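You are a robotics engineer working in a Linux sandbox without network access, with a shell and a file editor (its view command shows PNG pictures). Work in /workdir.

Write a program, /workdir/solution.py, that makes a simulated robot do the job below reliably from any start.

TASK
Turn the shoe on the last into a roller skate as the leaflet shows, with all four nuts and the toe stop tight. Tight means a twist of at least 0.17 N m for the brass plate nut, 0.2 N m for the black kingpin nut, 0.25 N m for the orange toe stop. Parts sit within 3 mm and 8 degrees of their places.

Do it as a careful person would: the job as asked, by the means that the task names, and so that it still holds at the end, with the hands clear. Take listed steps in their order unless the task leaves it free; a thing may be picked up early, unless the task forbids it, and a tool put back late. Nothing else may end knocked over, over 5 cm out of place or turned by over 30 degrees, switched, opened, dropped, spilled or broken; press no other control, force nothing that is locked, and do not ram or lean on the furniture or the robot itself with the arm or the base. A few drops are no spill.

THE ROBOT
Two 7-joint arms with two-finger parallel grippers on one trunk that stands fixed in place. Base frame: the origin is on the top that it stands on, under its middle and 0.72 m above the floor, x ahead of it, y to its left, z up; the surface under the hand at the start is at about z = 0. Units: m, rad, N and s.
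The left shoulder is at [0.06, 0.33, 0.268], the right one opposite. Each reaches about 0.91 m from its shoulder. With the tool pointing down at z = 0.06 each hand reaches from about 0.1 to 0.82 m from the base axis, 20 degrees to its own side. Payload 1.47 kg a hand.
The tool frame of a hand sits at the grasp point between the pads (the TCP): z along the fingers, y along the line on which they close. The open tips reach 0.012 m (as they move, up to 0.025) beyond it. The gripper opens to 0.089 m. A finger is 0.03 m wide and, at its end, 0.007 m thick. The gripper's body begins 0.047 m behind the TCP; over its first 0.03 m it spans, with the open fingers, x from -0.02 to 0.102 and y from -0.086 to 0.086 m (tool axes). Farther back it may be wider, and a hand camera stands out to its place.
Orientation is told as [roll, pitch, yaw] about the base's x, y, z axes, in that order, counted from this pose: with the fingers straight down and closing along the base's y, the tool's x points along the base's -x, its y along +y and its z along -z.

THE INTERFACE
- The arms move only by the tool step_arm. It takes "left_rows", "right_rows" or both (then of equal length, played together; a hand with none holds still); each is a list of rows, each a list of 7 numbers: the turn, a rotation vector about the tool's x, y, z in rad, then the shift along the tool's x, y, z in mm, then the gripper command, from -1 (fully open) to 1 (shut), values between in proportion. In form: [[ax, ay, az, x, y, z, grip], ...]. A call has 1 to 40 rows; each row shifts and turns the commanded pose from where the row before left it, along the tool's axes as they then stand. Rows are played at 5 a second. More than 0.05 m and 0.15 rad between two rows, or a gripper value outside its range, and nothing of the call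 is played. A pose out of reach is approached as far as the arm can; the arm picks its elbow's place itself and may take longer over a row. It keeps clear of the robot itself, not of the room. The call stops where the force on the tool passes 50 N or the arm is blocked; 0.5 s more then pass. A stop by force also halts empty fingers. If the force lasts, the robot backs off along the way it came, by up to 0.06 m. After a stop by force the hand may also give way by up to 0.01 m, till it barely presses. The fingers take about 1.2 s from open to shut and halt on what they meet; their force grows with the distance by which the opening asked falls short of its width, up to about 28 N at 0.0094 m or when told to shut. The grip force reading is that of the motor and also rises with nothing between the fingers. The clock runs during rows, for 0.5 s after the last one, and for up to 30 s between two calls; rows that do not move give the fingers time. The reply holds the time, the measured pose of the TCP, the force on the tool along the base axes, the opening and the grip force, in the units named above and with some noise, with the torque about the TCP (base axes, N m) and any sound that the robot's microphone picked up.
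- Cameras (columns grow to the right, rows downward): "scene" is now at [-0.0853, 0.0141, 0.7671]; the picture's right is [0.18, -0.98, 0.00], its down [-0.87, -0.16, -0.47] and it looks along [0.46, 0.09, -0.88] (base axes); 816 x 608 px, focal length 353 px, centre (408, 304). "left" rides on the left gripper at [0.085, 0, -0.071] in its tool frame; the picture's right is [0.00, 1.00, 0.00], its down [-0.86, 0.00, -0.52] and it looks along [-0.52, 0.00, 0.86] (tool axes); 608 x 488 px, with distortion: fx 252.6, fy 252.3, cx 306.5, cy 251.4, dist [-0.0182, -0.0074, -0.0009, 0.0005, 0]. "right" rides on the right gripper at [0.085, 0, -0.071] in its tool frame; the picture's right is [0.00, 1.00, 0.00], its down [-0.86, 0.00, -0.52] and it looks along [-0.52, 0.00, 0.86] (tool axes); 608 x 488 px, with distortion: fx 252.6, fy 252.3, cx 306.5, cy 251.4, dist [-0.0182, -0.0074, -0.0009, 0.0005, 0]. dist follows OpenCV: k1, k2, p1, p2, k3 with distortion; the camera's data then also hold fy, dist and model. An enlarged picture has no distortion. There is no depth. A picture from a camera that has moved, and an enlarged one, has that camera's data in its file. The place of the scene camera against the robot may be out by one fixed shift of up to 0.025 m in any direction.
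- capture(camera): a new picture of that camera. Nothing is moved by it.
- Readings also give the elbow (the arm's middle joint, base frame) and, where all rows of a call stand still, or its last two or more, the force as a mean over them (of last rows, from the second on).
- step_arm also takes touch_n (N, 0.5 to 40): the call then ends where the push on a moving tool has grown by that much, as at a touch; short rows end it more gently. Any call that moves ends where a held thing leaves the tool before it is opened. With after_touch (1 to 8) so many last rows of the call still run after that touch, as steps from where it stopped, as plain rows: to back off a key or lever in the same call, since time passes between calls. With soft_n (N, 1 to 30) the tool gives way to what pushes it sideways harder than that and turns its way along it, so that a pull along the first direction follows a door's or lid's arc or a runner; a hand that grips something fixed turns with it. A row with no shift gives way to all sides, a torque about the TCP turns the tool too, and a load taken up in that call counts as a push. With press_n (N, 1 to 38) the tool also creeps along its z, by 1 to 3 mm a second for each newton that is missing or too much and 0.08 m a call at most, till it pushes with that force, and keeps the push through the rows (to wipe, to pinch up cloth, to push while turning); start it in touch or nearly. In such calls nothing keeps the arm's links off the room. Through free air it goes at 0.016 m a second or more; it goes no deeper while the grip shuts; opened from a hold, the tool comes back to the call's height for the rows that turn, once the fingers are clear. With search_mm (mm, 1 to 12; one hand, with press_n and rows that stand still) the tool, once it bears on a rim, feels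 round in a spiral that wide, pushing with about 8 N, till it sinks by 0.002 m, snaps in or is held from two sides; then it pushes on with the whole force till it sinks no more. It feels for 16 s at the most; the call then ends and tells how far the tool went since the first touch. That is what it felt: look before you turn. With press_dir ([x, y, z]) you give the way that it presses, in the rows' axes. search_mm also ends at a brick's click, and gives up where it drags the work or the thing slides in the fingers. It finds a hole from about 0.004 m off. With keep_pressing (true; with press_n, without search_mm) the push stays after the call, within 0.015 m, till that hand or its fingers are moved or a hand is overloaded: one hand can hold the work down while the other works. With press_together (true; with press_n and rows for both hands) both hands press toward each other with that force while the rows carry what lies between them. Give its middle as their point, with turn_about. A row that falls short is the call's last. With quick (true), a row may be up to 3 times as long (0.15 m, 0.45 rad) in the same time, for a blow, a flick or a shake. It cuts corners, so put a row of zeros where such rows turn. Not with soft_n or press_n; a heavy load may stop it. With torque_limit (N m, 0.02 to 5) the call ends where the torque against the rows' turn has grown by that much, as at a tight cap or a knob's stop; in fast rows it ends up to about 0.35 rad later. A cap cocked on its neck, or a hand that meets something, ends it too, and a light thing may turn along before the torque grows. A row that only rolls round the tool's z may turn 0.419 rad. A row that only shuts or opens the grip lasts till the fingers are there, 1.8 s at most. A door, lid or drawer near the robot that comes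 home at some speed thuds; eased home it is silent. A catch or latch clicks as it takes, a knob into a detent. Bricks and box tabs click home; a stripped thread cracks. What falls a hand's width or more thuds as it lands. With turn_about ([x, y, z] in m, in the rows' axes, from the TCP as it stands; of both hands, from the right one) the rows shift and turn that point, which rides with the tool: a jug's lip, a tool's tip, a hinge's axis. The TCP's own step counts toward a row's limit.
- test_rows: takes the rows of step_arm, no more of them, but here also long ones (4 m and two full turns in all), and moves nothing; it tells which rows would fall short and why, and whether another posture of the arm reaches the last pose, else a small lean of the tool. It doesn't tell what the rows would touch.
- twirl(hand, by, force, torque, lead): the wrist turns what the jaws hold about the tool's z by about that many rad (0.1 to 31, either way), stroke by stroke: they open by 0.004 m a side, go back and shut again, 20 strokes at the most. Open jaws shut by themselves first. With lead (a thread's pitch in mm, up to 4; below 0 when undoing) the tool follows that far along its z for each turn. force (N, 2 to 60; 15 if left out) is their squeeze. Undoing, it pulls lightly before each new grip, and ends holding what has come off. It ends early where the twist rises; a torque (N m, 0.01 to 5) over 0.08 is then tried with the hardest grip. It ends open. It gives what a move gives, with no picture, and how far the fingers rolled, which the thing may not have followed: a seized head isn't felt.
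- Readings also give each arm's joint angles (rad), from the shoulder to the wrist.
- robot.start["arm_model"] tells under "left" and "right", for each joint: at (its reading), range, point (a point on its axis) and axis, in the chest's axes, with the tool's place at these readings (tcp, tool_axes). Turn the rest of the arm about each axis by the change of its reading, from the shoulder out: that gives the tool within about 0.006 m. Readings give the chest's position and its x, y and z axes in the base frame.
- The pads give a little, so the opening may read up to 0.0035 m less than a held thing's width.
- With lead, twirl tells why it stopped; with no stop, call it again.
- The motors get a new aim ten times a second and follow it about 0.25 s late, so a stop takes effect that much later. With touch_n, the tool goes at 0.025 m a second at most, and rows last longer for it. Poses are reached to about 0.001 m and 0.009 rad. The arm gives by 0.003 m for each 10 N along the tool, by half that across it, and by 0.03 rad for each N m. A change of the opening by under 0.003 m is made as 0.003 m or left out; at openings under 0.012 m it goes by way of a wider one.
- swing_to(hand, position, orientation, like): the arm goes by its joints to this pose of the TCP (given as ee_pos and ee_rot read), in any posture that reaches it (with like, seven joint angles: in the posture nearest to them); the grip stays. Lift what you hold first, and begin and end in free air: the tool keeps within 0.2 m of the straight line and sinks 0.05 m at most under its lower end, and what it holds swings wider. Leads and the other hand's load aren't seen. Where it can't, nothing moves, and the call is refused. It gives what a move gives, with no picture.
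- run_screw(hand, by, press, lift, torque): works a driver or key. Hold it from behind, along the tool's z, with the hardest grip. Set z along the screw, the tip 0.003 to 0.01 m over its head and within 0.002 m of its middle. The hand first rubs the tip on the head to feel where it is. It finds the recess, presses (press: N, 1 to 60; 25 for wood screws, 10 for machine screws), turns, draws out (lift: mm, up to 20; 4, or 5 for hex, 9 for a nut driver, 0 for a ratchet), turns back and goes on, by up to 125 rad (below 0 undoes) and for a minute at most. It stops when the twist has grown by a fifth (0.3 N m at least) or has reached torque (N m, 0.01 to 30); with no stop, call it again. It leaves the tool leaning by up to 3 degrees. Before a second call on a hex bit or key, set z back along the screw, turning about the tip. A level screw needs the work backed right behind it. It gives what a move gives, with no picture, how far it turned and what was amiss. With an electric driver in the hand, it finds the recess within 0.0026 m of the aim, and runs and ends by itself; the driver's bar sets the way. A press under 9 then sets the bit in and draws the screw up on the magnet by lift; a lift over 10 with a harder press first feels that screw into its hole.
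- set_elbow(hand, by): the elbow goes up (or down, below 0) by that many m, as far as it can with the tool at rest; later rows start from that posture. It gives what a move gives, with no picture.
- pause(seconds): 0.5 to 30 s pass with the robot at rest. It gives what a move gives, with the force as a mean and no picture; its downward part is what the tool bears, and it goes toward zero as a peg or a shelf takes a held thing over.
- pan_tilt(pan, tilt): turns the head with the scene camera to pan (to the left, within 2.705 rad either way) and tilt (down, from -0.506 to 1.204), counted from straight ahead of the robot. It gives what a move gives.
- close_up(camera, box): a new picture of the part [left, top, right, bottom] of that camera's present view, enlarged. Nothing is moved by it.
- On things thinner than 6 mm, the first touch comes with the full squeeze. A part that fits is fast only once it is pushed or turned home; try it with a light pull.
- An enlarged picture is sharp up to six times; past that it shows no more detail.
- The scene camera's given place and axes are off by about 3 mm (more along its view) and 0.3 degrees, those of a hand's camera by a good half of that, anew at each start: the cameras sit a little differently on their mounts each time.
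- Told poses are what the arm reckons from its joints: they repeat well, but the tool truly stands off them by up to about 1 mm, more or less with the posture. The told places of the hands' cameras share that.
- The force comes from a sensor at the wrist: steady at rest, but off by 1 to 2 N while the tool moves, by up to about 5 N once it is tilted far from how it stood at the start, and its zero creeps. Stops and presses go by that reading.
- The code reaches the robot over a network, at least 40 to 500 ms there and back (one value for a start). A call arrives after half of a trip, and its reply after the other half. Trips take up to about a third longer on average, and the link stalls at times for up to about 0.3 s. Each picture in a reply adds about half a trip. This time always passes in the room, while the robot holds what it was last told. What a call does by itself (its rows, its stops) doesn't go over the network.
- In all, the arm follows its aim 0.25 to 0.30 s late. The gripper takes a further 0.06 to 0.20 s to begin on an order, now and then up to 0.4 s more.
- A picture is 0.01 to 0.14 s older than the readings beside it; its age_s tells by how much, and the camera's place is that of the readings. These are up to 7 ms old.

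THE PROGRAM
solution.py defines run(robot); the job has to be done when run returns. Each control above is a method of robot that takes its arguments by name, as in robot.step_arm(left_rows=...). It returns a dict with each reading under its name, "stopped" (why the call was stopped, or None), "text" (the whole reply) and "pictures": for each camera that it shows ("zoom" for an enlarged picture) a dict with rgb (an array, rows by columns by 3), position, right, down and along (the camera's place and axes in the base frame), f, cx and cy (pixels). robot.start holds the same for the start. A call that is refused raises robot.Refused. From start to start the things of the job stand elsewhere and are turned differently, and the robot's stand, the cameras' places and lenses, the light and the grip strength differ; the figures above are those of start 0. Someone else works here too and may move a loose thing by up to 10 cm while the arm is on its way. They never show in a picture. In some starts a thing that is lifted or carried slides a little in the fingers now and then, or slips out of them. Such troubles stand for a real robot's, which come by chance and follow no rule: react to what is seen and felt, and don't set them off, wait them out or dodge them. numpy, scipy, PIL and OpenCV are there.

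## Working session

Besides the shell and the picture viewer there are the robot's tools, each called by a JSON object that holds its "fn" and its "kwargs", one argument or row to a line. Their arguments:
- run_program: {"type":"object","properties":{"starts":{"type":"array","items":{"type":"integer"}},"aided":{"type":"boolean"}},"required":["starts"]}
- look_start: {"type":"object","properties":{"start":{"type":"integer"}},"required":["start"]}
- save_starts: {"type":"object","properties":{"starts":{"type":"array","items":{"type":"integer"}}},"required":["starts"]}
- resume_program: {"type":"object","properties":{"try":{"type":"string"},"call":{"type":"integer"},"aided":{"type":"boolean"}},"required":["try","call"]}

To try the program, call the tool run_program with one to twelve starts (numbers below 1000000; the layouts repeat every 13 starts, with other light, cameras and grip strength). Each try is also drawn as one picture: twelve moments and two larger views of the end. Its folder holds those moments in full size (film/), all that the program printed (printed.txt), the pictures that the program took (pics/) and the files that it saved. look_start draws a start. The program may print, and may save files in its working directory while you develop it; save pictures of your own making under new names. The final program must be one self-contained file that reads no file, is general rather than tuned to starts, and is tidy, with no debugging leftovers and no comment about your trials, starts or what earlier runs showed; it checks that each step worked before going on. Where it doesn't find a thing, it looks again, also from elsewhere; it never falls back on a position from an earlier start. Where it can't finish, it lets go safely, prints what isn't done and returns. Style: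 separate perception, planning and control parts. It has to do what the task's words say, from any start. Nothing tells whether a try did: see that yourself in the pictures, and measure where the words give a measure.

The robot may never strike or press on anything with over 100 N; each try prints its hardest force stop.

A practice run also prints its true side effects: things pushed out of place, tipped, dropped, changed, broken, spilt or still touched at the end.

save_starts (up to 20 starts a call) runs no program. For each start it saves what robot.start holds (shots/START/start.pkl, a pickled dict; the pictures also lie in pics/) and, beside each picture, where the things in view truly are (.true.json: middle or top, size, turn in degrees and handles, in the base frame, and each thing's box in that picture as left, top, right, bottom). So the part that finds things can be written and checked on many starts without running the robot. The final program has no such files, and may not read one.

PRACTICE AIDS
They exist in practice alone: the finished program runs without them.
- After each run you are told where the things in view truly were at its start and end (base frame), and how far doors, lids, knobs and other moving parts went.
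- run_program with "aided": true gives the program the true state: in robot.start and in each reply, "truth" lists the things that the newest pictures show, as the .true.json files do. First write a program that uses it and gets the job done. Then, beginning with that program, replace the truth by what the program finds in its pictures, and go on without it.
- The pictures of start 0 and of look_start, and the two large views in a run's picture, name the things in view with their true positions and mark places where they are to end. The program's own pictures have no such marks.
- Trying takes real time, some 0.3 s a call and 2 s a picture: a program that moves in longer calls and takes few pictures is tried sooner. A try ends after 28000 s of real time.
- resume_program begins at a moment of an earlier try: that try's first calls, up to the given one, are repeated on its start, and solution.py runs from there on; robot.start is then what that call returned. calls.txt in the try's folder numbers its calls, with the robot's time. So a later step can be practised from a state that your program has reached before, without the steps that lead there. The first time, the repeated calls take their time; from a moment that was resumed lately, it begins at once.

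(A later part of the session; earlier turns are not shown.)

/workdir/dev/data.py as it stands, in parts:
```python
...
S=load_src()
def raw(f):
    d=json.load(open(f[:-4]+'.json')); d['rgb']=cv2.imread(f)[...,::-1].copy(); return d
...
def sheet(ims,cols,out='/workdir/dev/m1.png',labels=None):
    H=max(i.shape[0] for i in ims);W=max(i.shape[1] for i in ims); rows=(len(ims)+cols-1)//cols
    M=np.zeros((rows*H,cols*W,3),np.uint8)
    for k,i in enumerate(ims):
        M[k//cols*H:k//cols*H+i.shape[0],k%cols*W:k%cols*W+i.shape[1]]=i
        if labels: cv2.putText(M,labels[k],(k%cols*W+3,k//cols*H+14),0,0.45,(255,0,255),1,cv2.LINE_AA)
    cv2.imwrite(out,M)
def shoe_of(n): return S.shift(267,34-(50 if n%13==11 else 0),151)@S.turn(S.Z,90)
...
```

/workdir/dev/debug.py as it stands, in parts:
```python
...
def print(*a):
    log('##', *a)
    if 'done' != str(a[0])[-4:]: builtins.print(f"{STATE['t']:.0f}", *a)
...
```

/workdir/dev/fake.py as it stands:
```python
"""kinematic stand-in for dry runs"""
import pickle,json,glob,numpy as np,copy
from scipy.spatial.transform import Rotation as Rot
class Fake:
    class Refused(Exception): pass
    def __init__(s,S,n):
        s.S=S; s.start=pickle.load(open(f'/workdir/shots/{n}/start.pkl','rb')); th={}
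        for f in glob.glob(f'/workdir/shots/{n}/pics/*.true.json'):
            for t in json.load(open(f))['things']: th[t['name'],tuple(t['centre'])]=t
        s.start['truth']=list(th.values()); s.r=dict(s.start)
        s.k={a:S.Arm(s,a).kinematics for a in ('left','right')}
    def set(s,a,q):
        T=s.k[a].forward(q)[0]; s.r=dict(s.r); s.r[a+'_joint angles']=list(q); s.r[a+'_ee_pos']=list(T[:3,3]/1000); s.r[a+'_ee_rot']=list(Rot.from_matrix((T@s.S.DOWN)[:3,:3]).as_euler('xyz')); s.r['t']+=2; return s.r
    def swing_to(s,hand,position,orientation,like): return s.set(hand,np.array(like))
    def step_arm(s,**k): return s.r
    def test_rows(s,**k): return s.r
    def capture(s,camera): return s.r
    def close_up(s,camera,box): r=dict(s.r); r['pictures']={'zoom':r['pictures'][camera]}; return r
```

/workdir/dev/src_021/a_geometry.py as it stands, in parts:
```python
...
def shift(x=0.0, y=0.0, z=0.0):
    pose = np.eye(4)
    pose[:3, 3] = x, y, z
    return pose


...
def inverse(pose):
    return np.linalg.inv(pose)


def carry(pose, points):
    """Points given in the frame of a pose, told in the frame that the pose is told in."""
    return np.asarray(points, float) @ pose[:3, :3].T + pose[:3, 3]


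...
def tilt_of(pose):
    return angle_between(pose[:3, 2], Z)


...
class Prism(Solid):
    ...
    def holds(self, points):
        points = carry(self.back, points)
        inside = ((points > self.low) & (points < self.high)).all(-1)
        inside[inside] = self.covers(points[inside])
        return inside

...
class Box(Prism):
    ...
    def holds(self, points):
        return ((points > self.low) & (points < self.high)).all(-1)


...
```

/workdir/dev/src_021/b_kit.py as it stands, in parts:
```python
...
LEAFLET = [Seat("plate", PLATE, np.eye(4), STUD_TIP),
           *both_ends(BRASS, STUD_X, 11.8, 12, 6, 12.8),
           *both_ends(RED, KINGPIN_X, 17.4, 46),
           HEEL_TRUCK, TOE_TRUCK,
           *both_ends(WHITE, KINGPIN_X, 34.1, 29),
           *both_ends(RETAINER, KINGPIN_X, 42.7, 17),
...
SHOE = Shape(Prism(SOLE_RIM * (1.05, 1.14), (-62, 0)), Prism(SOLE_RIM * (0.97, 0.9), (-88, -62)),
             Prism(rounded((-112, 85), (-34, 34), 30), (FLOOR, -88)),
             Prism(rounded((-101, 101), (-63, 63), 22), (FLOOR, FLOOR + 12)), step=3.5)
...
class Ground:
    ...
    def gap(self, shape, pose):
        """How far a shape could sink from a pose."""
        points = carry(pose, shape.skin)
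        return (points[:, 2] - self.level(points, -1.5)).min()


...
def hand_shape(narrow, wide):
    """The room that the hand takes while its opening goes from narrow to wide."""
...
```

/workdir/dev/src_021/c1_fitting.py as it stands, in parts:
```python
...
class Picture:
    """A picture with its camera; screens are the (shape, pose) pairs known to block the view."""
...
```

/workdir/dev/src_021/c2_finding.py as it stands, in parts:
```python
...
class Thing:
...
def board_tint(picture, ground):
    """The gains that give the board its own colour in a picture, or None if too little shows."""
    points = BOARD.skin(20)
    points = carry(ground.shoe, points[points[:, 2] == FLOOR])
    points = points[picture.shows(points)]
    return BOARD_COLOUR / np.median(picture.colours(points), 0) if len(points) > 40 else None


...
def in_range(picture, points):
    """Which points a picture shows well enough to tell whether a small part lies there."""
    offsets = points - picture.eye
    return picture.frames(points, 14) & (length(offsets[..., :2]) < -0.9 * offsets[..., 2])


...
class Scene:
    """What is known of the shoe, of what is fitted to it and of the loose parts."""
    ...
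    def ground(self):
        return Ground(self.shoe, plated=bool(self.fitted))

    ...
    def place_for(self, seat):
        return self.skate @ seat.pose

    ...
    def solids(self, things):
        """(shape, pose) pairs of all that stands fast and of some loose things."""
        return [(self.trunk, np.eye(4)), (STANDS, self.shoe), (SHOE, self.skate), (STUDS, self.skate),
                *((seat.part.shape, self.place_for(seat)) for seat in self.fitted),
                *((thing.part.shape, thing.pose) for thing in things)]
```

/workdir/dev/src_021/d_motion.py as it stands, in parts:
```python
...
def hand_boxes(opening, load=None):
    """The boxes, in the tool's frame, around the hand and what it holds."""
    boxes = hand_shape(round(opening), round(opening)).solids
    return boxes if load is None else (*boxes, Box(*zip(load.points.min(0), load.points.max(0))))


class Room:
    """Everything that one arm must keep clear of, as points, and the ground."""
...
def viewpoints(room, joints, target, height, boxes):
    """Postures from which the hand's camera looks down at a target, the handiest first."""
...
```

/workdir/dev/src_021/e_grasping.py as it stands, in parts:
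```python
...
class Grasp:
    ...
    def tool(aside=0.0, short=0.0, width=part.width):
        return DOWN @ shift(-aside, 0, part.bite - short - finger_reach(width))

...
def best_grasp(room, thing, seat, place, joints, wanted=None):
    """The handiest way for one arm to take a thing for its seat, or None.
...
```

View /workdir/dev/m1.png

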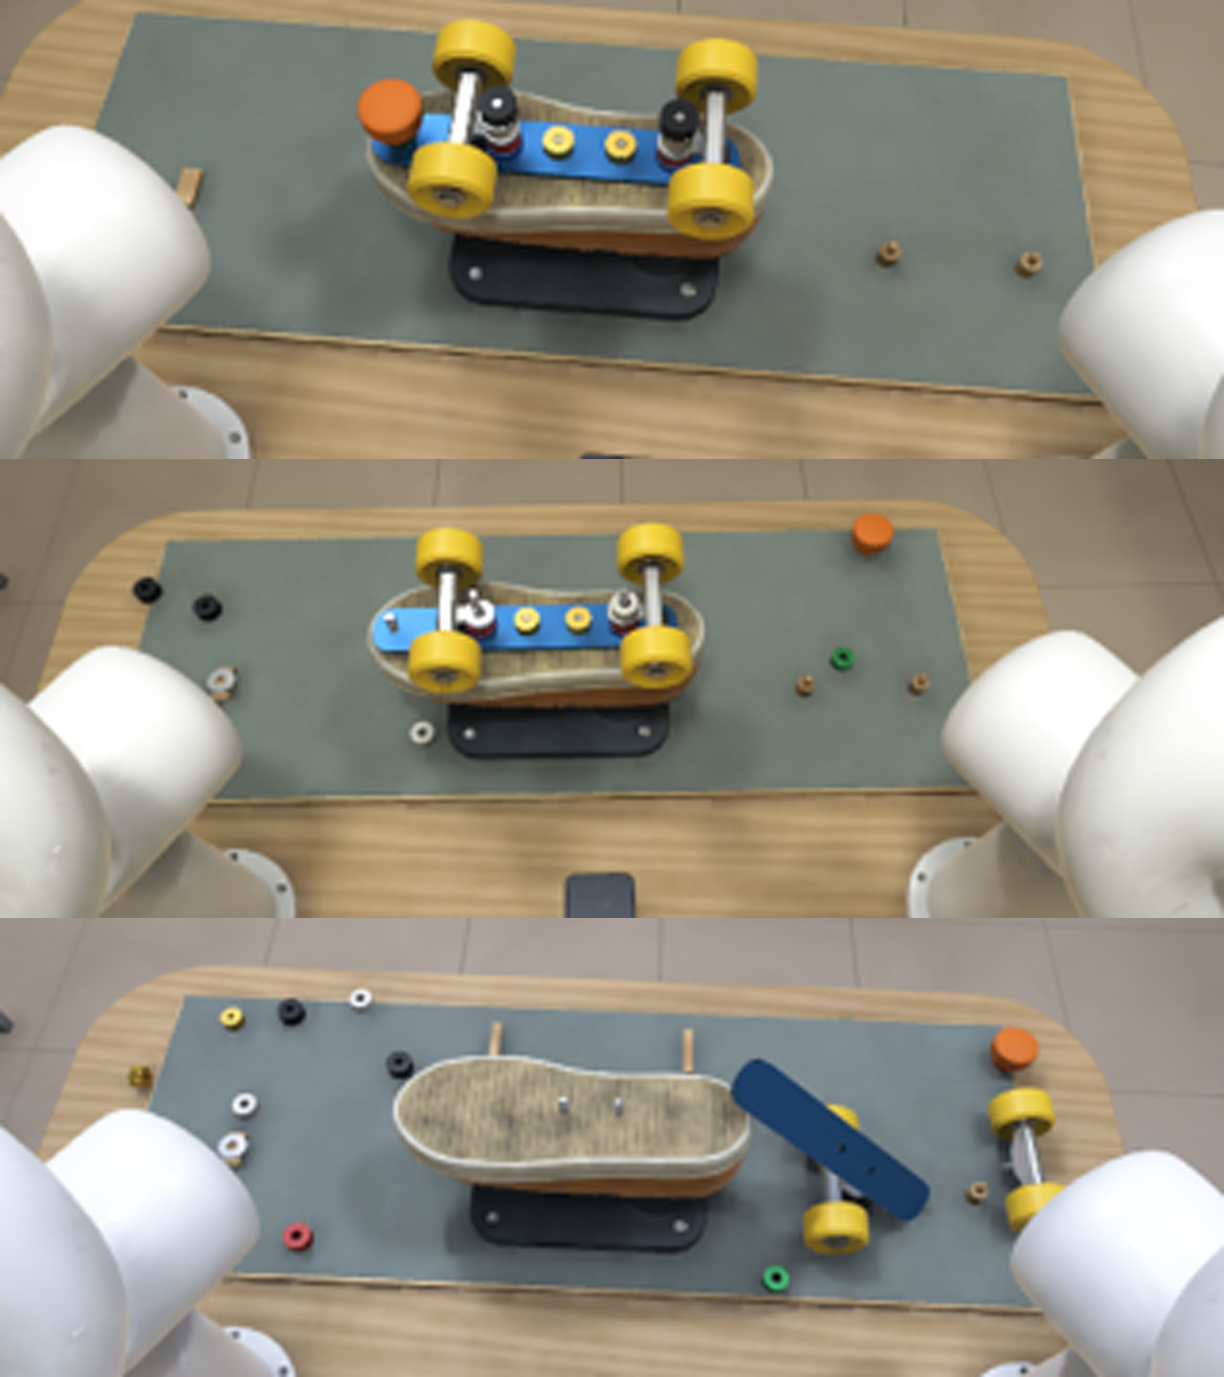

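```bash
cd /workdir/runs; awk '{print $4}' 021_start95/calls.txt | uniq -c | wc -l; awk '$2>960{ if($4!=p){printf "\n%s %s %s", $1,$2,$4} else printf " +"; p=$4}' 021_start95/calls.txt | awk '{printf "%s@%d:%s%s ", $1,$2,substr($3,1,2),(NF>3?"x"NF-2:"")}' | cut -c1-3500; echo; grep -ci refus 021_start95/calls.txt; cat ../dev/debug.py; cat ../dev/runs.py
```

```text
617
@0: 429@962:sw 430@963:ca 431@964:cl 432@989:sw 433@990:ca 434@994:sw 435@995:ca 436@998:sw 437@998:clx2 439@1004:sw 440@1005:clx2 442@1009:sw 443@1009:ca 444@1010:cl 445@1013:sw 446@1013:ca 447@1016:sw 448@1017:ca 449@1018:cl 450@1022:swx2 452@1025:ca 453@1029:sw 454@1029:ca 455@1033:sw 456@1033:ca 457@1034:cl 458@1038:swx2 460@1041:ca 461@1043:sw 462@1044:ca 463@1045:clx4 467@1052:sw 468@1052:ca 469@1053:clx5 474@1059:sw 475@1060:ca 476@1061:clx3 479@1066:sw 480@1066:ca 481@1067:clx5 486@1077:swx2 488@1079:ca 489@1080:clx7 496@1088:sw 497@1089:ca 498@1090:clx13 511@1102:sw 512@1102:ca 513@1103:clx4 517@1110:swx2 519@1113:ca 520@1114:clx2 522@1118:sw 523@1118:ca 524@1119:clx2 526@1124:sw 527@1125:ca 528@1126:clx3 531@1131:sw 532@1131:ca 533@1132:clx3 536@1137:sw 537@1138:ca 538@1138:clx18 556@1157:sw 557@1157:ca 558@1158:clx3 561@1164:swx2 563@1168:ca 564@1169:clx4 568@1178:sw 569@1178:ca 570@1179:clx6 576@1187:sw 577@1187:ca 578@1188:clx5 583@1196:sw 584@1197:ca 585@1198:clx5 590@1208:sw 591@1208:ca 592@1209:clx4 596@1215:swx2 598@1217:ca 599@1218:clx3 602@1223:sw 603@1224:ca 604@1225:clx16 620@1239:sw 621@1239:ca 622@1240:clx19 641@1257:sw 642@1258:ca 643@1259:clx4 647@1264:swx2 649@1266:ca 650@1267:clx22 672@1286:swx2 674@1288:ca 675@1289:clx7 682@1297:swx3 685@1301:ca 686@1302:clx13 699@1314:sw 700@1314:ca 701@1315:clx8 709@1324:sw 710@1324:ca 711@1325:clx14 725@1341:swx2 727@1344:ca 728@1345:clx6 734@1352:sw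 735@1353:ca 736@1354:clx12 748@1364:sw 749@1364:ca 750@1365:clx10 760@1374:sw 761@1375:ca 762@1376:cl 763@1378:swx2 765@1380:ca 766@1380:clx6 772@1388:sw 773@1389:ca 774@1390:clx10 784@1401:swx2 786@1403:ca 787@1404:clx3 790@1411:swx3 793@1417:ca 794@1418:clx9 803@1426:swx2 805@1428:ca 806@1429:cl 807@1456:swx3 810@1471:ca 811@1475:sw 812@1476:ca 813@1479:sw 814@1479:clx2 816@1485:sw 817@1485:clx2 819@1490:sw 820@1490:ca 821@1491:clx2 823@1514:sw 824@1514:ca 825@1519:sw 826@1520:ca 827@1523:sw 828@1523:clx2 830@1529:sw 831@1529:clx2 833@1533:sw 834@1533:ca 835@1537:sw 836@1537:ca 837@1541:sw 838@1542:ca 839@1542:clx2 841@1548:swx2 843@1551:ca 844@1554:sw 845@1554:ca 846@1558:sw 847@1558:ca 848@1561:swx2 850@1564:ca 851@1566:sw 852@1566:ca 853@1567:clx4 857@1574:sw 858@1575:ca 859@1576:clx4 863@1581:sw 864@1581:ca 865@1582:clx3 868@1588:sw 869@1589:ca 870@1590:clx4 874@1597:swx2 876@1599:ca 877@1600:clx8 885@1608:sw 886@1609:ca 887@1610:clx13 900@1622:sw 901@1622:ca 902@1623:clx4 906@1630:swx2 908@1633:ca 909@1634:clx2 911@1638:sw 912@1638:ca 913@1639:clx5 918@1647:sw 919@1647:ca 920@1648:clx3 923@1655:sw 924@1655:ca 925@1656:clx13 938@1671:swx2 940@1675:ca 941@1676:clx2 943@1682:sw 944@1683:ca 945@1684:clx5 950@1690:sw 951@1690:ca 952@1691:clx5 957@1698:sw 958@1699:ca 959@1700:clx8 967@1711:sw 968@1711:ca 969@1714:sw 970@1714:ca 971@1715:clx5 976@1722:sw 977@1722:ca 978@1723:clx3 981@1728:sw 982@1728:ca 983@1729:clx3 986@1734:swx2 988@1740:ca 989@1741:clx7 996@1749:swx2 998@1752:ca 999@1754:clx9 1008@1763:sw 1009@1763:ca 1010@1764:clx8 1018@1773:sw 1019@1773:ca 1020@1774:clx20 1040@1796:swx2 1042@1798:ca 1043@1799:clx7 1050@1805:swx2 1052@1807:ca 1053@1808:clx4 1057@1814:swx3 1060@1818:ca 1061@1819:clx13 1074@1831:swx2 1076@1836:ca 1077@1837:clx11 1088@1850:sw 1089@1850:ca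 1090@1851:clx16 1106@1867:sw 1107@1868:ca 1108@1868:clx11 1119@1883:swx2 1121@1886:ca 1122@1887:clx6 1128@1894:sw 1129@1894:ca 1130@1895:clx11 1141@1904:sw 1142@1905:ca 1143@1905:clx11 1154@1916:sw 1155@1916:ca 1156@1917:clx2 1158@1920:swx2 1160@1925:ca 1161

0


# ---------------------------------------------------------------- DEV ONLY
import builtins, time, traceback
np.set_printoptions(precision=1, suppress=True, linewidth=200)
LOG = open('log.txt', 'w'); STATE = dict(t=0, n=0, truth=[], bench=None)
def log(*a): builtins.print(f"[{STATE['n']} {STATE['t']:.0f}]", *a, file=LOG, flush=True)
def print(*a):
    log('##', *a)
    if 'done' != str(a[0])[-4:]: builtins.print(f"{STATE['t']:.0f}", *a)
TRUE_NAMES = {'brass nut':'brass plate nut','red cushion':'red truck cushion','white cushion':'white truck cushion','retainer':'cushion retainer','black nut':'black kingpin nut','green spacer':'green toe spacer','toe stop':'orange toe stop','truck':'skate truck','plate':'blue skate plate'}
def true_of(part, pose):
    c = carry(pose, (22.5, 0, 28.5) if part is PLATE else (5, 0, 0) if part is TRUCK else (0, 0, 0))
    ts = [t for t in STATE['truth'] if t['name'] == TRUE_NAMES[part.name]]
    if not ts: return ''
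    t = min(ts, key=lambda t: length(1000 * np.array(t['centre']) - c))
    return f"ERR {c - 1000 * np.array(t['centre'])} true tilt {t['tilt']} yaw {t['yaw']}"
def brief(th): return 'None' if th is None else f"{th.part.name} {th.place} tilt {tilt_of(th.pose):.0f} hd {heading_of(th.pose):.0f} q {th.quality:.2f} {true_of(th.part, th.pose)}"
class Proxy:
    def __init__(s, r): s.r = r; s.start = r.start; s.Refused = r.Refused
    def __getattr__(s, name):
        f = getattr(s.r, name)
        def call(**k):
            STATE['n'] += 1
            if STATE['t'] > STATE.get('limit', 2700): raise TimeoutError('dev time limit')
            try: r = f(**k)
            except s.Refused as e: log('  .', name, 'REFUSED', str(e)[:200]); raise
            if r.get('truth'): STATE['truth'] = r['truth']
            if 't' in r and r['t'] is not None: STATE['t'] = float(r['t'])
            if name in ('step_arm', 'swing_to'):
                side = k.get('hand') or ('left' if 'left_rows' in k else 'right')
                o = {a: (np.round(b, 2) if a != 'press_dir' else '') for a, b in k.items() if a in ('touch_n', 'press_n', 'torque_limit')}
                extra = [l[:170] for l in r['text'].split('\n') if not l.startswith(('left', 'right', 't:', 'chest', 'head', 'stopped', 'truth')) and l.strip()]
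                log('  .', name[:5], side[0], len(k.get(side + '_rows', [])), ' '.join(f'{a[:3]}{b}' for a, b in o.items()), 1000 * np.array(r[side + '_ee_pos']), np.degrees(r[side + '_ee_rot']).round(), 'F', np.array(r[side + '_ft_force']), 'Tz', r[side + '_wrist_torque'][2], 'w', round(1000 * r[side + '_grip_width'], 1), 'j7', round(r[side + '_joint angles'][6], 2), (r['stopped'] or '')[:90].replace('stopped in row', 'STOP').replace('the force on the tool changed by as much as was asked', 'touch'), *extra)
            elif name == 'test_rows':
                if 'every row is in reach' not in r['text']: log('  . test', r['text'][:250])
            else: log('  .', name, k.get('box', ''))
            return r
        return call
def spy(name, show):
    f = globals()[name]
    def g(*a, **k):
        t = time.process_time(); r = f(*a, **k); log(name, show(r, *a), f'cpu {time.process_time() - t:.1f}'); return r
    globals()[name] = g
def rel(a, b):
    d = inverse(a) @ b; return f"{d[:3, 3]} {np.degrees(rotation_vector(d))}"
spy('identify', lambda r, parts, rough, pics, g, *b: f"{len(parts)} at {place_of(rough)} x{len(pics)} -> {brief(r)}")
spy('find_sole', lambda r, *a: f"{place_of(r.pose)} {heading_of(r.pose):.1f} q {r.quality:.2f}")
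spy('find_studs', lambda r, *a: f"{place_of(r.pose)} {heading_of(r.pose):.1f} q {r.quality:.2f}")
spy('calibrate', lambda r, *a: f"{place_of(r[0])} {heading_of(r[0]):.2f} cam {r[1]} dis {r[2]:.2f}")
spy('find_in_hand', lambda r, load, tool, p: f"{r.part.name} was {load.place} now {r.place} change {rel(load.pose, r.pose)} q {r.quality:.2f} {true_of(r.part, tool @ r.pose)}")
spy('find_on_pin', lambda r, seat, place, p: f"{seat.name} {rel(place, r.pose)} q {r.quality:.2f} {true_of(r.part, r.pose)}")
spy('find_on_tip', lambda r, part, tip, p: f"{rel(tip, r.pose)} q {r.quality:.2f} {true_of(r.part, r.pose)}")
spy('best_grasp', lambda r, room, th, *a: f"{'L' if room.arm.shoulder[1] > 0 else 'R'} {th.part.name} " + ('None' if r is None else f"c {r.cost:.1f} at {place_of(r.tool)} tilt {tilt_of(r.tool @ DOWN):.0f} lean {tilt_of(inverse(r.load.pose) @ DOWN):.0f} held {r.load.place} op {r.opening:.0f}"))
spy('measure_plate', lambda r, b: f"{place_of(b.scene.plate)} {heading_of(b.scene.plate):.2f}")
spy('search', lambda r, b, parts: f"{len(b.scene.loose)} known; missing {[p.name for p in (*LARGE, *RINGS) if b.scene.missing(p)]}")
spy('lower', lambda r, arm, seat, tool: f"{seat.name} off {place_of(arm.tool) - place_of(tool)}")
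spy('look_at_pin', lambda r, b, seat: f'{seat.name} h {r[1]:.1f} q {r[0].quality:.2f}')
_run = run
def run(robot):
    try: _run(Proxy(robot))
    except Exception: log(traceback.format_exc()); builtins.print(traceback.format_exc()[-160:])
    builtins.print('end', STATE['t'], 'cpu', round(time.process_time()))
"""offline access to the pictures of logged runs"""
from data import *
import re
np.set_printoptions(precision=1,suppress=True,linewidth=190)
from fake import Fake
_A={s:S.Arm(Fake(S,0),s) for s in ('left','right')}
def vec(s): return np.array([float(x) for x in s.split()])
def parse(run):
    """list of picture records, each with the identify lines that followed it"""
    n=int(run.split('start')[1]); d=f'/workdir/runs/{run}'
    fs=sorted((f for f in glob.glob(d+'/pics/*.png') if not f.split('/')[-1].startswith('000')),key=lambda f:int(f.split('/')[-1].split('_')[0]))
    recs=[]; side=None; tool={}; w={'left':89,'right':89}; cam={'left':np.zeros(3),'right':np.zeros(3)}; done=0
    for line in open(d+'/log.txt'):
        m=re.match(r'\[(\d+) (\d+)\]\s+(.*)',line)
        if not m: continue
        c,t,rest=int(m[1]),int(m[2]),m[3]
        k=re.match(r'\. (swing|step_) ([lr]) \d+ [^\[]*\[([^\]]*)\] \[([^\]]*)\].* w ([\d.]+)',rest)
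        if k:
            side={'l':'left','r':'right'}[k[2]]; T=S.shift(*vec(k[3])); T[:3,:3]=S.Rotation.from_euler('xyz',vec(k[4]),degrees=True).as_matrix(); tool[side]=T@S.DOWN; w[side]=float(k[5])
        elif rest.startswith(('. capture','. close_up')):
            recs.append(dict(call=c,t=t,side=side,tool=tool.get(side),w=w[side] if side else 89,cam=cam[side].copy() if side else 0,wide='capture' in rest,ids=[],run=run,n=n,done=done))
        elif rest.startswith('calibrate'): cam[side]=vec(re.search(r'cam \[([^\]]*)\]',rest)[1])
        elif rest.startswith(('identify','find_')) and recs: recs[-1]['ids'].append(rest)
        elif rest.endswith(': done'): done+=1
    # pictures also come with moves; keep those of the same kind in order
    zs=[f for f in fs if 'zoom' in f]; k=0
    for r in recs:
        if not r['wide']: r['file']=zs[k]; k+=1
    assert k==len(zs),(k,len(zs))
    ws=[f for f in fs if 'zoom' not in f]; k=0
    for r in recs:
        if r['wide']: r['file']=ws[k]; k+=1
    assert k==len(ws),(k,len(ws))
    tints={}
    for r in recs:
        if r['wide'] and r['side'] and r['side'] not in tints:
            r['tint']=1.0; t=S.board_tint(picture(r),S.Ground(shoe_of(n))); tints[r['side']]=1.0 if t is None else t
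        r['tint']=tints.get(r['side'],1.0)
    return recs
def picture(r,more=()):
    w=round(r['w']); sc=S.Scene(shoe_of(r['n']),[a.kinematics.shoulder for a in _A.values()])
    return S.Picture(raw(r['file']),r['tool'][:3,:3]@r['cam'],r['tint'],[(S.hand_shape(w,w),r['tool']),*sc.solids([]),*more])
```

```bash
cd /workdir/dev; export OMP_NUM_THREADS=1; cat > t_near2.py <<'EOF'
from t_chain import *
import multiprocessing as mp
_seat=S.seatings; C={}
def seatings(room,seat,place,load,joints):
    k=(seat.name,load.pose.round(2).tobytes(),room.arm.shoulder[1]>0)
    if k not in C: C[k]=next(_seat(room,seat,place,load,joints),None)
    return iter([C[k]] if C[k] else [])
S.seatings=seatings
def scene(k):
    sc=S.Scene(shoe_of(n),[a.kinematics.shoulder for a in arms]); sc.fitted=S.LEAFLET[:k]; return sc
def one(a):
    k,x,y=a; seat=S.LEAFLET[k]; part=seat.part; sc=scene(k)
    pose=S.shift(x,y,30); pose=S.shift(z=-sc.ground.gap(part.shape,pose))@pose
    th=S.Thing(part,pose)
    if pose[2,3]>20 or S.SHOE.holds(S.carry(S.inverse(sc.shoe),th.points+(0,0,.5))).any(): return '  # '
    for a in sorted(arms,key=lambda a:abs(a.kinematics.shoulder[1]-y)):
        room=S.Room(a.kinematics,sc.ground,sc.solids([])+[(arms[a is arms[0]].parked,np.eye(4))])
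        g=S.best_grasp(room,th,seat,sc.place_for(seat),a.parking)
        if g is not None:
            view=next(S.viewpoints(room,a.parking,th.place,170,S.hand_boxes(30)),None) is not None
            return '%3.0f%s'%(S.tilt_of(g.tool@S.DOWN),'v' if not view else a.side[0])
    return '  - '
if __name__=='__main__':
  ys=(-120,-105,-90,-80,30,150,165,180,195,210); xs=(178,190,205,225,245,267,290,310,330,343)
  for k in map(int,sys.argv[1:]):
    t=time.time()
    print('    ',''.join('%4d'%y for y in ys),flush=True)
    with mp.Pool(2) as p:
        R=p.imap(one,[(k,x,y) for x in xs for y in ys])
        for x in xs: print(x,' ',''.join(next(R) for y in ys),flush=True)
    print(S.LEAFLET[k].name,'%.0fs'%(time.time()-t))
EOF
(timeout 1200 python3 t_near2.py 8 > /tmp/map8.txt 2>&1 &); cat ../src/c1_fitting.py; sed -n 1,60p data.py
```

```text
# =================================================================================================
# Perception: pictures, and fitting shapes to their edges
# =================================================================================================

def sample(image, pixels):
    """The image's values at an array (rows, columns, 2) of places between its pixels."""
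    return cv2.remap(image, pixels.astype(np.float32), None, cv2.INTER_LINEAR, borderMode=cv2.BORDER_REPLICATE)


def edge_tensor(rgb, blur):
    """Per pixel, two numbers whose product with (cos 2a, sin 2a) is the squared contrast across a."""
    smooth = cv2.GaussianBlur(rgb, (0, 0), blur)
    dx, dy = (cv2.Sobel(smooth, cv2.CV_32F, *order, scale=(1 + blur) / 8) for order in ((1, 0), (0, 1)))
    return np.dstack([(dx * dx - dy * dy).sum(2), 2 * (dx * dy).sum(2)])


def doubled(tangents):
    """(cos 2a, sin 2a) for the directions a across some tangents in a plane."""
    x, y = unit(tangents).T
    return np.stack([y * y - x * x, -2 * x * y], -1)


def certainty(squared_contrast):
    """From 0 for no edge to 1 for a clear one."""
    contrast = np.sqrt(np.maximum(squared_contrast, 0))
    return contrast ** 1.5 / (contrast ** 1.5 + 30)


class Picture:
    """A picture with its camera; screens are the (shape, pose) pairs known to block the view."""

    def __init__(self, data, camera_error=np.zeros(3), tint=1.0, screens=()):
        self.rgb, self.tint = np.float32(np.asarray(data["rgb"]) * tint), tint
        self.eye = 1000 * np.array(data["position"]) + camera_error
        self.axes = np.array([data["right"], data["down"], data["along"]])
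        self.focal = np.array([data["f"], data.get("fy") or data["f"]])
        self.centre = np.array([data["cx"], data["cy"]])
        self.size = np.array(self.rgb.shape[1::-1])
        self.distortion = np.zeros(5) if data.get("dist") is None else np.array(data["dist"])
        self.screens = list(screens)

    @cached_property
    def tensor(self):
        return edge_tensor(self.rgb, np.clip(self.focal[0] / 800, 0.7, 1.5))

    def project(self, points):
        x, y, z = np.moveaxis((points - self.eye) @ self.axes.T, -1, 0)
        x, y = (np.clip(value / np.maximum(z, 1e-3), -1.8, 1.8) for value in (x, y))
        k1, k2, p1, p2, k3 = self.distortion
        r = x * x + y * y
        gain = 1 + r * (k1 + r * (k2 + r * k3))
        bent = x * gain + 2 * p1 * x * y + p2 * (r + 2 * x * x), y * gain + 2 * p2 * x * y + p1 * (r + 2 * y * y)
        return self.centre - 0.5 + self.focal * np.stack(bent, -1)

    def frames(self, points, margin=2.0):
        pixels = self.project(points)
        return ((pixels > margin) & (pixels < self.size - 1 - margin)).all(-1)

    def shows(self, points):
        return self.frames(points) & ~screened(points, self.eye, self.screens)

    def colours(self, points):
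        return sample(self.rgb, self.project(points)[None])[0]

    def onto_level(self, points, height):
        """Where the lines of sight through some points meet a level plane."""
        offsets = points - self.eye
        return self.eye + offsets * (height - self.eye[2]) / offsets[..., 2:]

    def edges_of(self, shape, pose):
        """Points and tangents of the edges that the picture shows of a shape at a pose."""
        back = inverse(pose)
        points, tangents = shape.edges(carry(back, self.eye), [(other, back @ at) for other, at in self.screens])
        squareness = length(np.cross(tangents, unit(points - carry(back, self.eye))))
        shown = self.frames(carry(pose, points)) & (np.diff(np.cumsum(squareness) // 1, prepend=0) > 0)
        return points[shown], tangents[shown]

    def edge_offsets(self, points, tangents, spread):
        """For each edge point: the direction across it, how far off the picture's edge lies that
        way, and how sure that is."""
        across = unit(np.cross(tangents, points - self.eye))
        pixels = self.project(points)
        steps = np.linspace(-3, 3, 31) * spread
        stride = self.project(points + across) - pixels
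        tensor = sample(self.tensor, pixels[:, None] + steps[:, None] * stride[:, None])
        contrast = np.einsum("ijk,ik->ij", tensor, doubled(self.project(points + tangents) - pixels))
        before, middle, after = contrast[:, :-2], contrast[:, 1:-1], contrast[:, 2:]
        peaks = (middle > before) & (middle >= after)
        offsets = steps[1:-1] + 0.1 * spread * (after - before) / np.where(peaks, 2 * middle - before - after, np.inf)
        weights = peaks * certainty(middle) * np.exp(-0.5 * (offsets / spread) ** 2)
        return across, (weights * offsets).sum(1) / (weights.sum(1) + 1e-9), weights.max(1)


@dataclass
class Fit:
    pose: np.ndarray
    quality: float          # the share of the expected edges that were seen


def fit_shape(shape, start, pictures, doubt=(10, 10, 10, 20, 20, 20), spread=1.5, prior=None):
    """Moves a shape until its edges lie on those of the pictures.

    doubt tells how far the prior pose may be out, along (mm) and about (degrees) its own axes;
    spread tells how far the start's edges may be off (mm).
    """
    prior = start if prior is None else prior
    firmness = np.diag(1 / np.r_[doubt[:3], np.radians(doubt[3:])] ** 2)
    grain = [max(0.3, 0.7 * length(place_of(start) - picture.eye) / picture.focal[0]) for picture in pictures]
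    pose, sureness = start, []
    for stage, share in enumerate(np.geomspace(1, 0.15, 12)):
        if stage % 4 == 0:
            edges = [picture.edges_of(shape, pose) for picture in pictures]
        away = inverse(prior) @ pose
        matrix, pull, sureness = firmness.copy(), -firmness @ np.r_[away[:3, 3], rotation_vector(away)], []
        for picture, (points, tangents), finest in zip(pictures, edges, grain):
            if len(points):
                width = max(share * spread, finest)
                points = carry(pose, points)
                across, offsets, sure = picture.edge_offsets(points, tangents @ pose[:3, :3].T, width)
                rows = np.hstack([across @ prior[:3, :3], np.cross(points - pose[:3, 3], across) @ prior[:3, :3]])
                weights = 0.25 * sure / width ** 2
                matrix += rows.T @ (rows * weights[:, None])
                pull += rows.T @ (weights * offsets)
                sureness.extend(sure)
        step = np.linalg.solve(matrix, pull)
        pose = prior @ moved_to(spin(step[3:]) @ away, away[:3, 3] + step[:3])
    return Fit(pose, sum(sureness) / max(len(sureness), 20))


class TopView:
    """A picture redrawn as if all that it shows lay in one level plane."""

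    def __init__(self, picture, middle, reach, pixel):
        self.pixel, count = pixel, int(reach / pixel)
        ticks = pixel * np.arange(-count, count + 1)
        self.points = middle + np.stack(np.meshgrid(ticks, ticks, [0.0]), -1)[:, :, 0]
        coarseness = pixel * picture.focal[0] / length(middle - picture.eye)
        source = cv2.GaussianBlur(picture.rgb, (0, 0), max(0.3, 0.4 * coarseness))
        self.rgb = sample(source, picture.project(self.points))
        self.shown = picture.frames(self.points)
        self.searched = self.shown

    def cells(self, points):
        """The (column, row) under each point."""
        return np.rint((points - self.points[0, 0])[..., :2] / self.pixel).astype(int)


def search_shape(shape, poses, picture, reach, pixel):
    """Slides each of some poses sideways to where the picture's edges suit it; the best first."""
    middle = np.mean([place_of(pose) for pose in poses], axis=0)
    outlines = []
    for pose in poses:
        points, tangents = shape.edges(carry(inverse(pose), picture.eye))
        near, far = (picture.onto_level(carry(pose, p), middle[2]) for p in (points, points + tangents))
        outlines.append((near, np.argmax(doubled((far - near)[:, :2]) @ EDGE_WAYS.T, 1)))
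    extent = max(np.abs(near - middle).max() for near, _ in outlines)
    view = TopView(picture, middle, reach + extent + 3 * pixel, pixel)
    tensor = edge_tensor(view.rgb, 0.7) * view.shown[..., None]
    layers = [cv2.GaussianBlur(cv2.dilate(certainty(tensor @ way), np.ones((2, 2))), (0, 0), 0.8) for way in EDGE_WAYS]
    count, fits = int(reach / pixel), []
    for pose, (near, ways) in zip(poses, outlines):
        total = sum(layers[way][row - count:row + count + 1, column - count:column + count + 1]
                    for (column, row), way in zip(view.cells(near), ways))
        row, column = np.unravel_index(total.argmax(), total.shape)
        fits.append(Fit(shift(pixel * (column - count), pixel * (row - count)) @ pose, total.max() / len(near)))
    return sorted(fits, key=lambda fit: -fit.quality)


EDGE_WAYS = np.array([(np.cos(a), np.sin(a)) for a in np.arange(8) * np.pi / 4], np.float32)
"""offline access to the data set"""
import glob,json,cv2,numpy as np,types,sys,time,pickle,os
def load_src():
    S=types.ModuleType('S'); sys.modules['S']=S
    for f in sorted(glob.glob(os.environ.get('SRC','/workdir/src')+'/*.py')): exec(compile(open(f).read(),f,'exec'),S.__dict__)
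    return S
S=load_src()
def raw(f):
    d=json.load(open(f[:-4]+'.json')); d['rgb']=cv2.imread(f)[...,::-1].copy(); return d
STARTS=[13,14,15,16,17,18,19,20,21,22,24,25]
def entries(n):
    m=json.load(open(f'/workdir/runs/013_start{n}/meta.json'))
    fs=sorted(f for f in glob.glob(f'/workdir/runs/013_start{n}/pics/*.png') if not f.split('/')[-1].startswith('000'))
    assert len(fs)==len(m)
    for e,f in zip(m,fs): e['file']=f; e['tool']=np.array(e['tool']); e['start']=n
    return m
CAL=pickle.load(open('/workdir/dev/cal.pkl','rb')) if os.path.exists('/workdir/dev/cal.pkl') else {}
TINT={}
def tint(n,side):
    if (n,side) not in TINT: TINT[n,side]=1.0; TINT[n,side]=S.board_tint(pic([e for e in entries(n) if e['side']==side and e['tag']=='shoe'][0]),S.Ground(shoe_of(n)))
    return TINT[n,side]
def pic(e,cal=True,screens=True):
    if e['cam']=='scene': return S.Picture(raw(e['file']))
    err=CAL.get((e['start'],e['side']),{'e':np.zeros(3)})['e'] if cal else np.zeros(3)
    w=round(e['w'])
    return S.Picture(raw(e['file']),e['tool'][:3,:3]@err,tint(e['start'],e['side']),[(S.hand_shape(w,w),e['tool'])]+([] if e['tag']=='studs' else [(S.SHOE,shoe_of(e['start']))]) if screens else [])
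def draw(p,things,crop=None,size=400,col=(0,0,255)):
    im=np.clip(p.rgb[...,::-1],0,255).astype(np.uint8).copy()
    uv=[p.project(S.carry(T,p.edges_of(sh,T)[0])) for sh,T in things]
    al=np.concatenate(uv) if uv else np.zeros((0,2))
    if crop and len(al):
        c=(al.min(0)+al.max(0))/2; h=(al.max(0)-al.min(0)).max()/2*crop
        k=size/(2*h); M=np.array([[k,0,size/2-k*c[0]],[0,k,size/2-k*c[1]]]); im=cv2.warpAffine(im,M,(size,size),flags=cv2.INTER_CUBIC); al=al@M[:,:2].T+M[:,2]
    for u in al: cv2.circle(im,(int(u[0]*8),int(u[1]*8)),7,col,-1,cv2.LINE_AA,3)
    return im
def sheet(ims,cols,out='/workdir/dev/m1.png',labels=None):
    H=max(i.shape[0] for i in ims);W=max(i.shape[1] for i in ims); rows=(len(ims)+cols-1)//cols
    M=np.zeros((rows*H,cols*W,3),np.uint8)
    for k,i in enumerate(ims):
        M[k//cols*H:k//cols*H+i.shape[0],k%cols*W:k%cols*W+i.shape[1]]=i
        if labels: cv2.putText(M,labels[k],(k%cols*W+3,k//cols*H+14),0,0.45,(255,0,255),1,cv2.LINE_AA)
    cv2.imwrite(out,M)
def shoe_of(n): return S.shift(267,34-(50 if n%13==11 else 0),151)@S.turn(S.Z,90)
NAMES={'brass plate nut':'BRASS','red truck cushion':'RED','white truck cushion':'WHITE','cushion retainer':'RETAINER','black kingpin nut':'BLACK','green toe spacer':'GREEN','orange toe stop':'TOE_STOP','skate truck':'TRUCK','blue skate plate':'PLATE'}
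def groups(n):
    """per part: (truth, wide entry, zoom entries)"""
    out=[]
    for e in entries(n):
        if e['tag'] in NAMES:
            if e['cam']!='zoom': out.append([None,e,[]])
            else: out[-1][2].append(e)
    for g in out:
        e=g[2][0]; p=pic(e)
        c=[t for t in e['truth'] if t['name']==e['tag']]
        if c: g[0]=min(c,key=lambda t:np.linalg.norm(p.project(np.array(t['centre'])*1000)-p.size/2))
    return [g for g in out if g[0] is not None and np.linalg.norm(pic(g[2][0]).project(np.array(g[0]['centre'])*1000)-(304,244))<200]
```

```bash
cd /workdir/dev; export OMP_NUM_THREADS=1; cat > bare.py <<'EOF'
"""pictures of clean runs (no log): tool pose from the camera data"""
from runs import *
def wides(run):
    fs=sorted((f for f in glob.glob(f'/workdir/runs/{run}/pics/*.png') if not f.split('/')[-1].startswith('000') and 'zoom' not in f),key=lambda f:int(f.split('/')[-1].split('_')[0]))
    return fs
def cam(p): T=S.shift(*p.eye); T[:3,:3]=p.axes.T; return T
def bare(f,n,tint=None,w=36):
    side='left' if 'left' in f else 'right'; a=runs_A[side]; p=S.Picture(raw(f))
    tool=cam(p)@S.inverse(cam(a.lens))@a.lens_tool
    sc=S.Scene(shoe_of(n),[a.kinematics.shoulder for a in runs_A.values()]); scr=[(S.hand_shape(w,w),tool),*sc.solids([])]
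    t=S.board_tint(S.Picture(raw(f),screens=scr),sc.ground) if tint is None else tint
    return S.Picture(raw(f),np.zeros(3),1.0 if t is None else t,scr)
import runs; runs_A=runs._A
if __name__=='__main__':
    fs=wides('021_start93'); ims=[];L=[]
    for f in fs[6:60]:
        p=S.Picture(raw(f))
        if S.in_range(p,np.array([288.,-157,85])): ims.append(cv2.resize(cv2.imread(f),None,fx=.55,fy=.55,interpolation=cv2.INTER_AREA)); L.append(f.split('/')[-1])
    print(L); sheet(ims[:8],4,labels=L)
EOF
python3 bare.py; cat /tmp/map8.txt
```

```text
['071_right.png', '104_right.png', '111_right.png', '141_left.png', '149_right.png', '157_right.png', '191_right.png', '267_left.png', '302_left.png', '367_left.png', '464_right.png', '520_right.png', '543_left.png', '551_left.png', '558_left.png', '564_right.png', '572_right.png']
     -120-105 -90 -80  30 150 165 180 195 210
```

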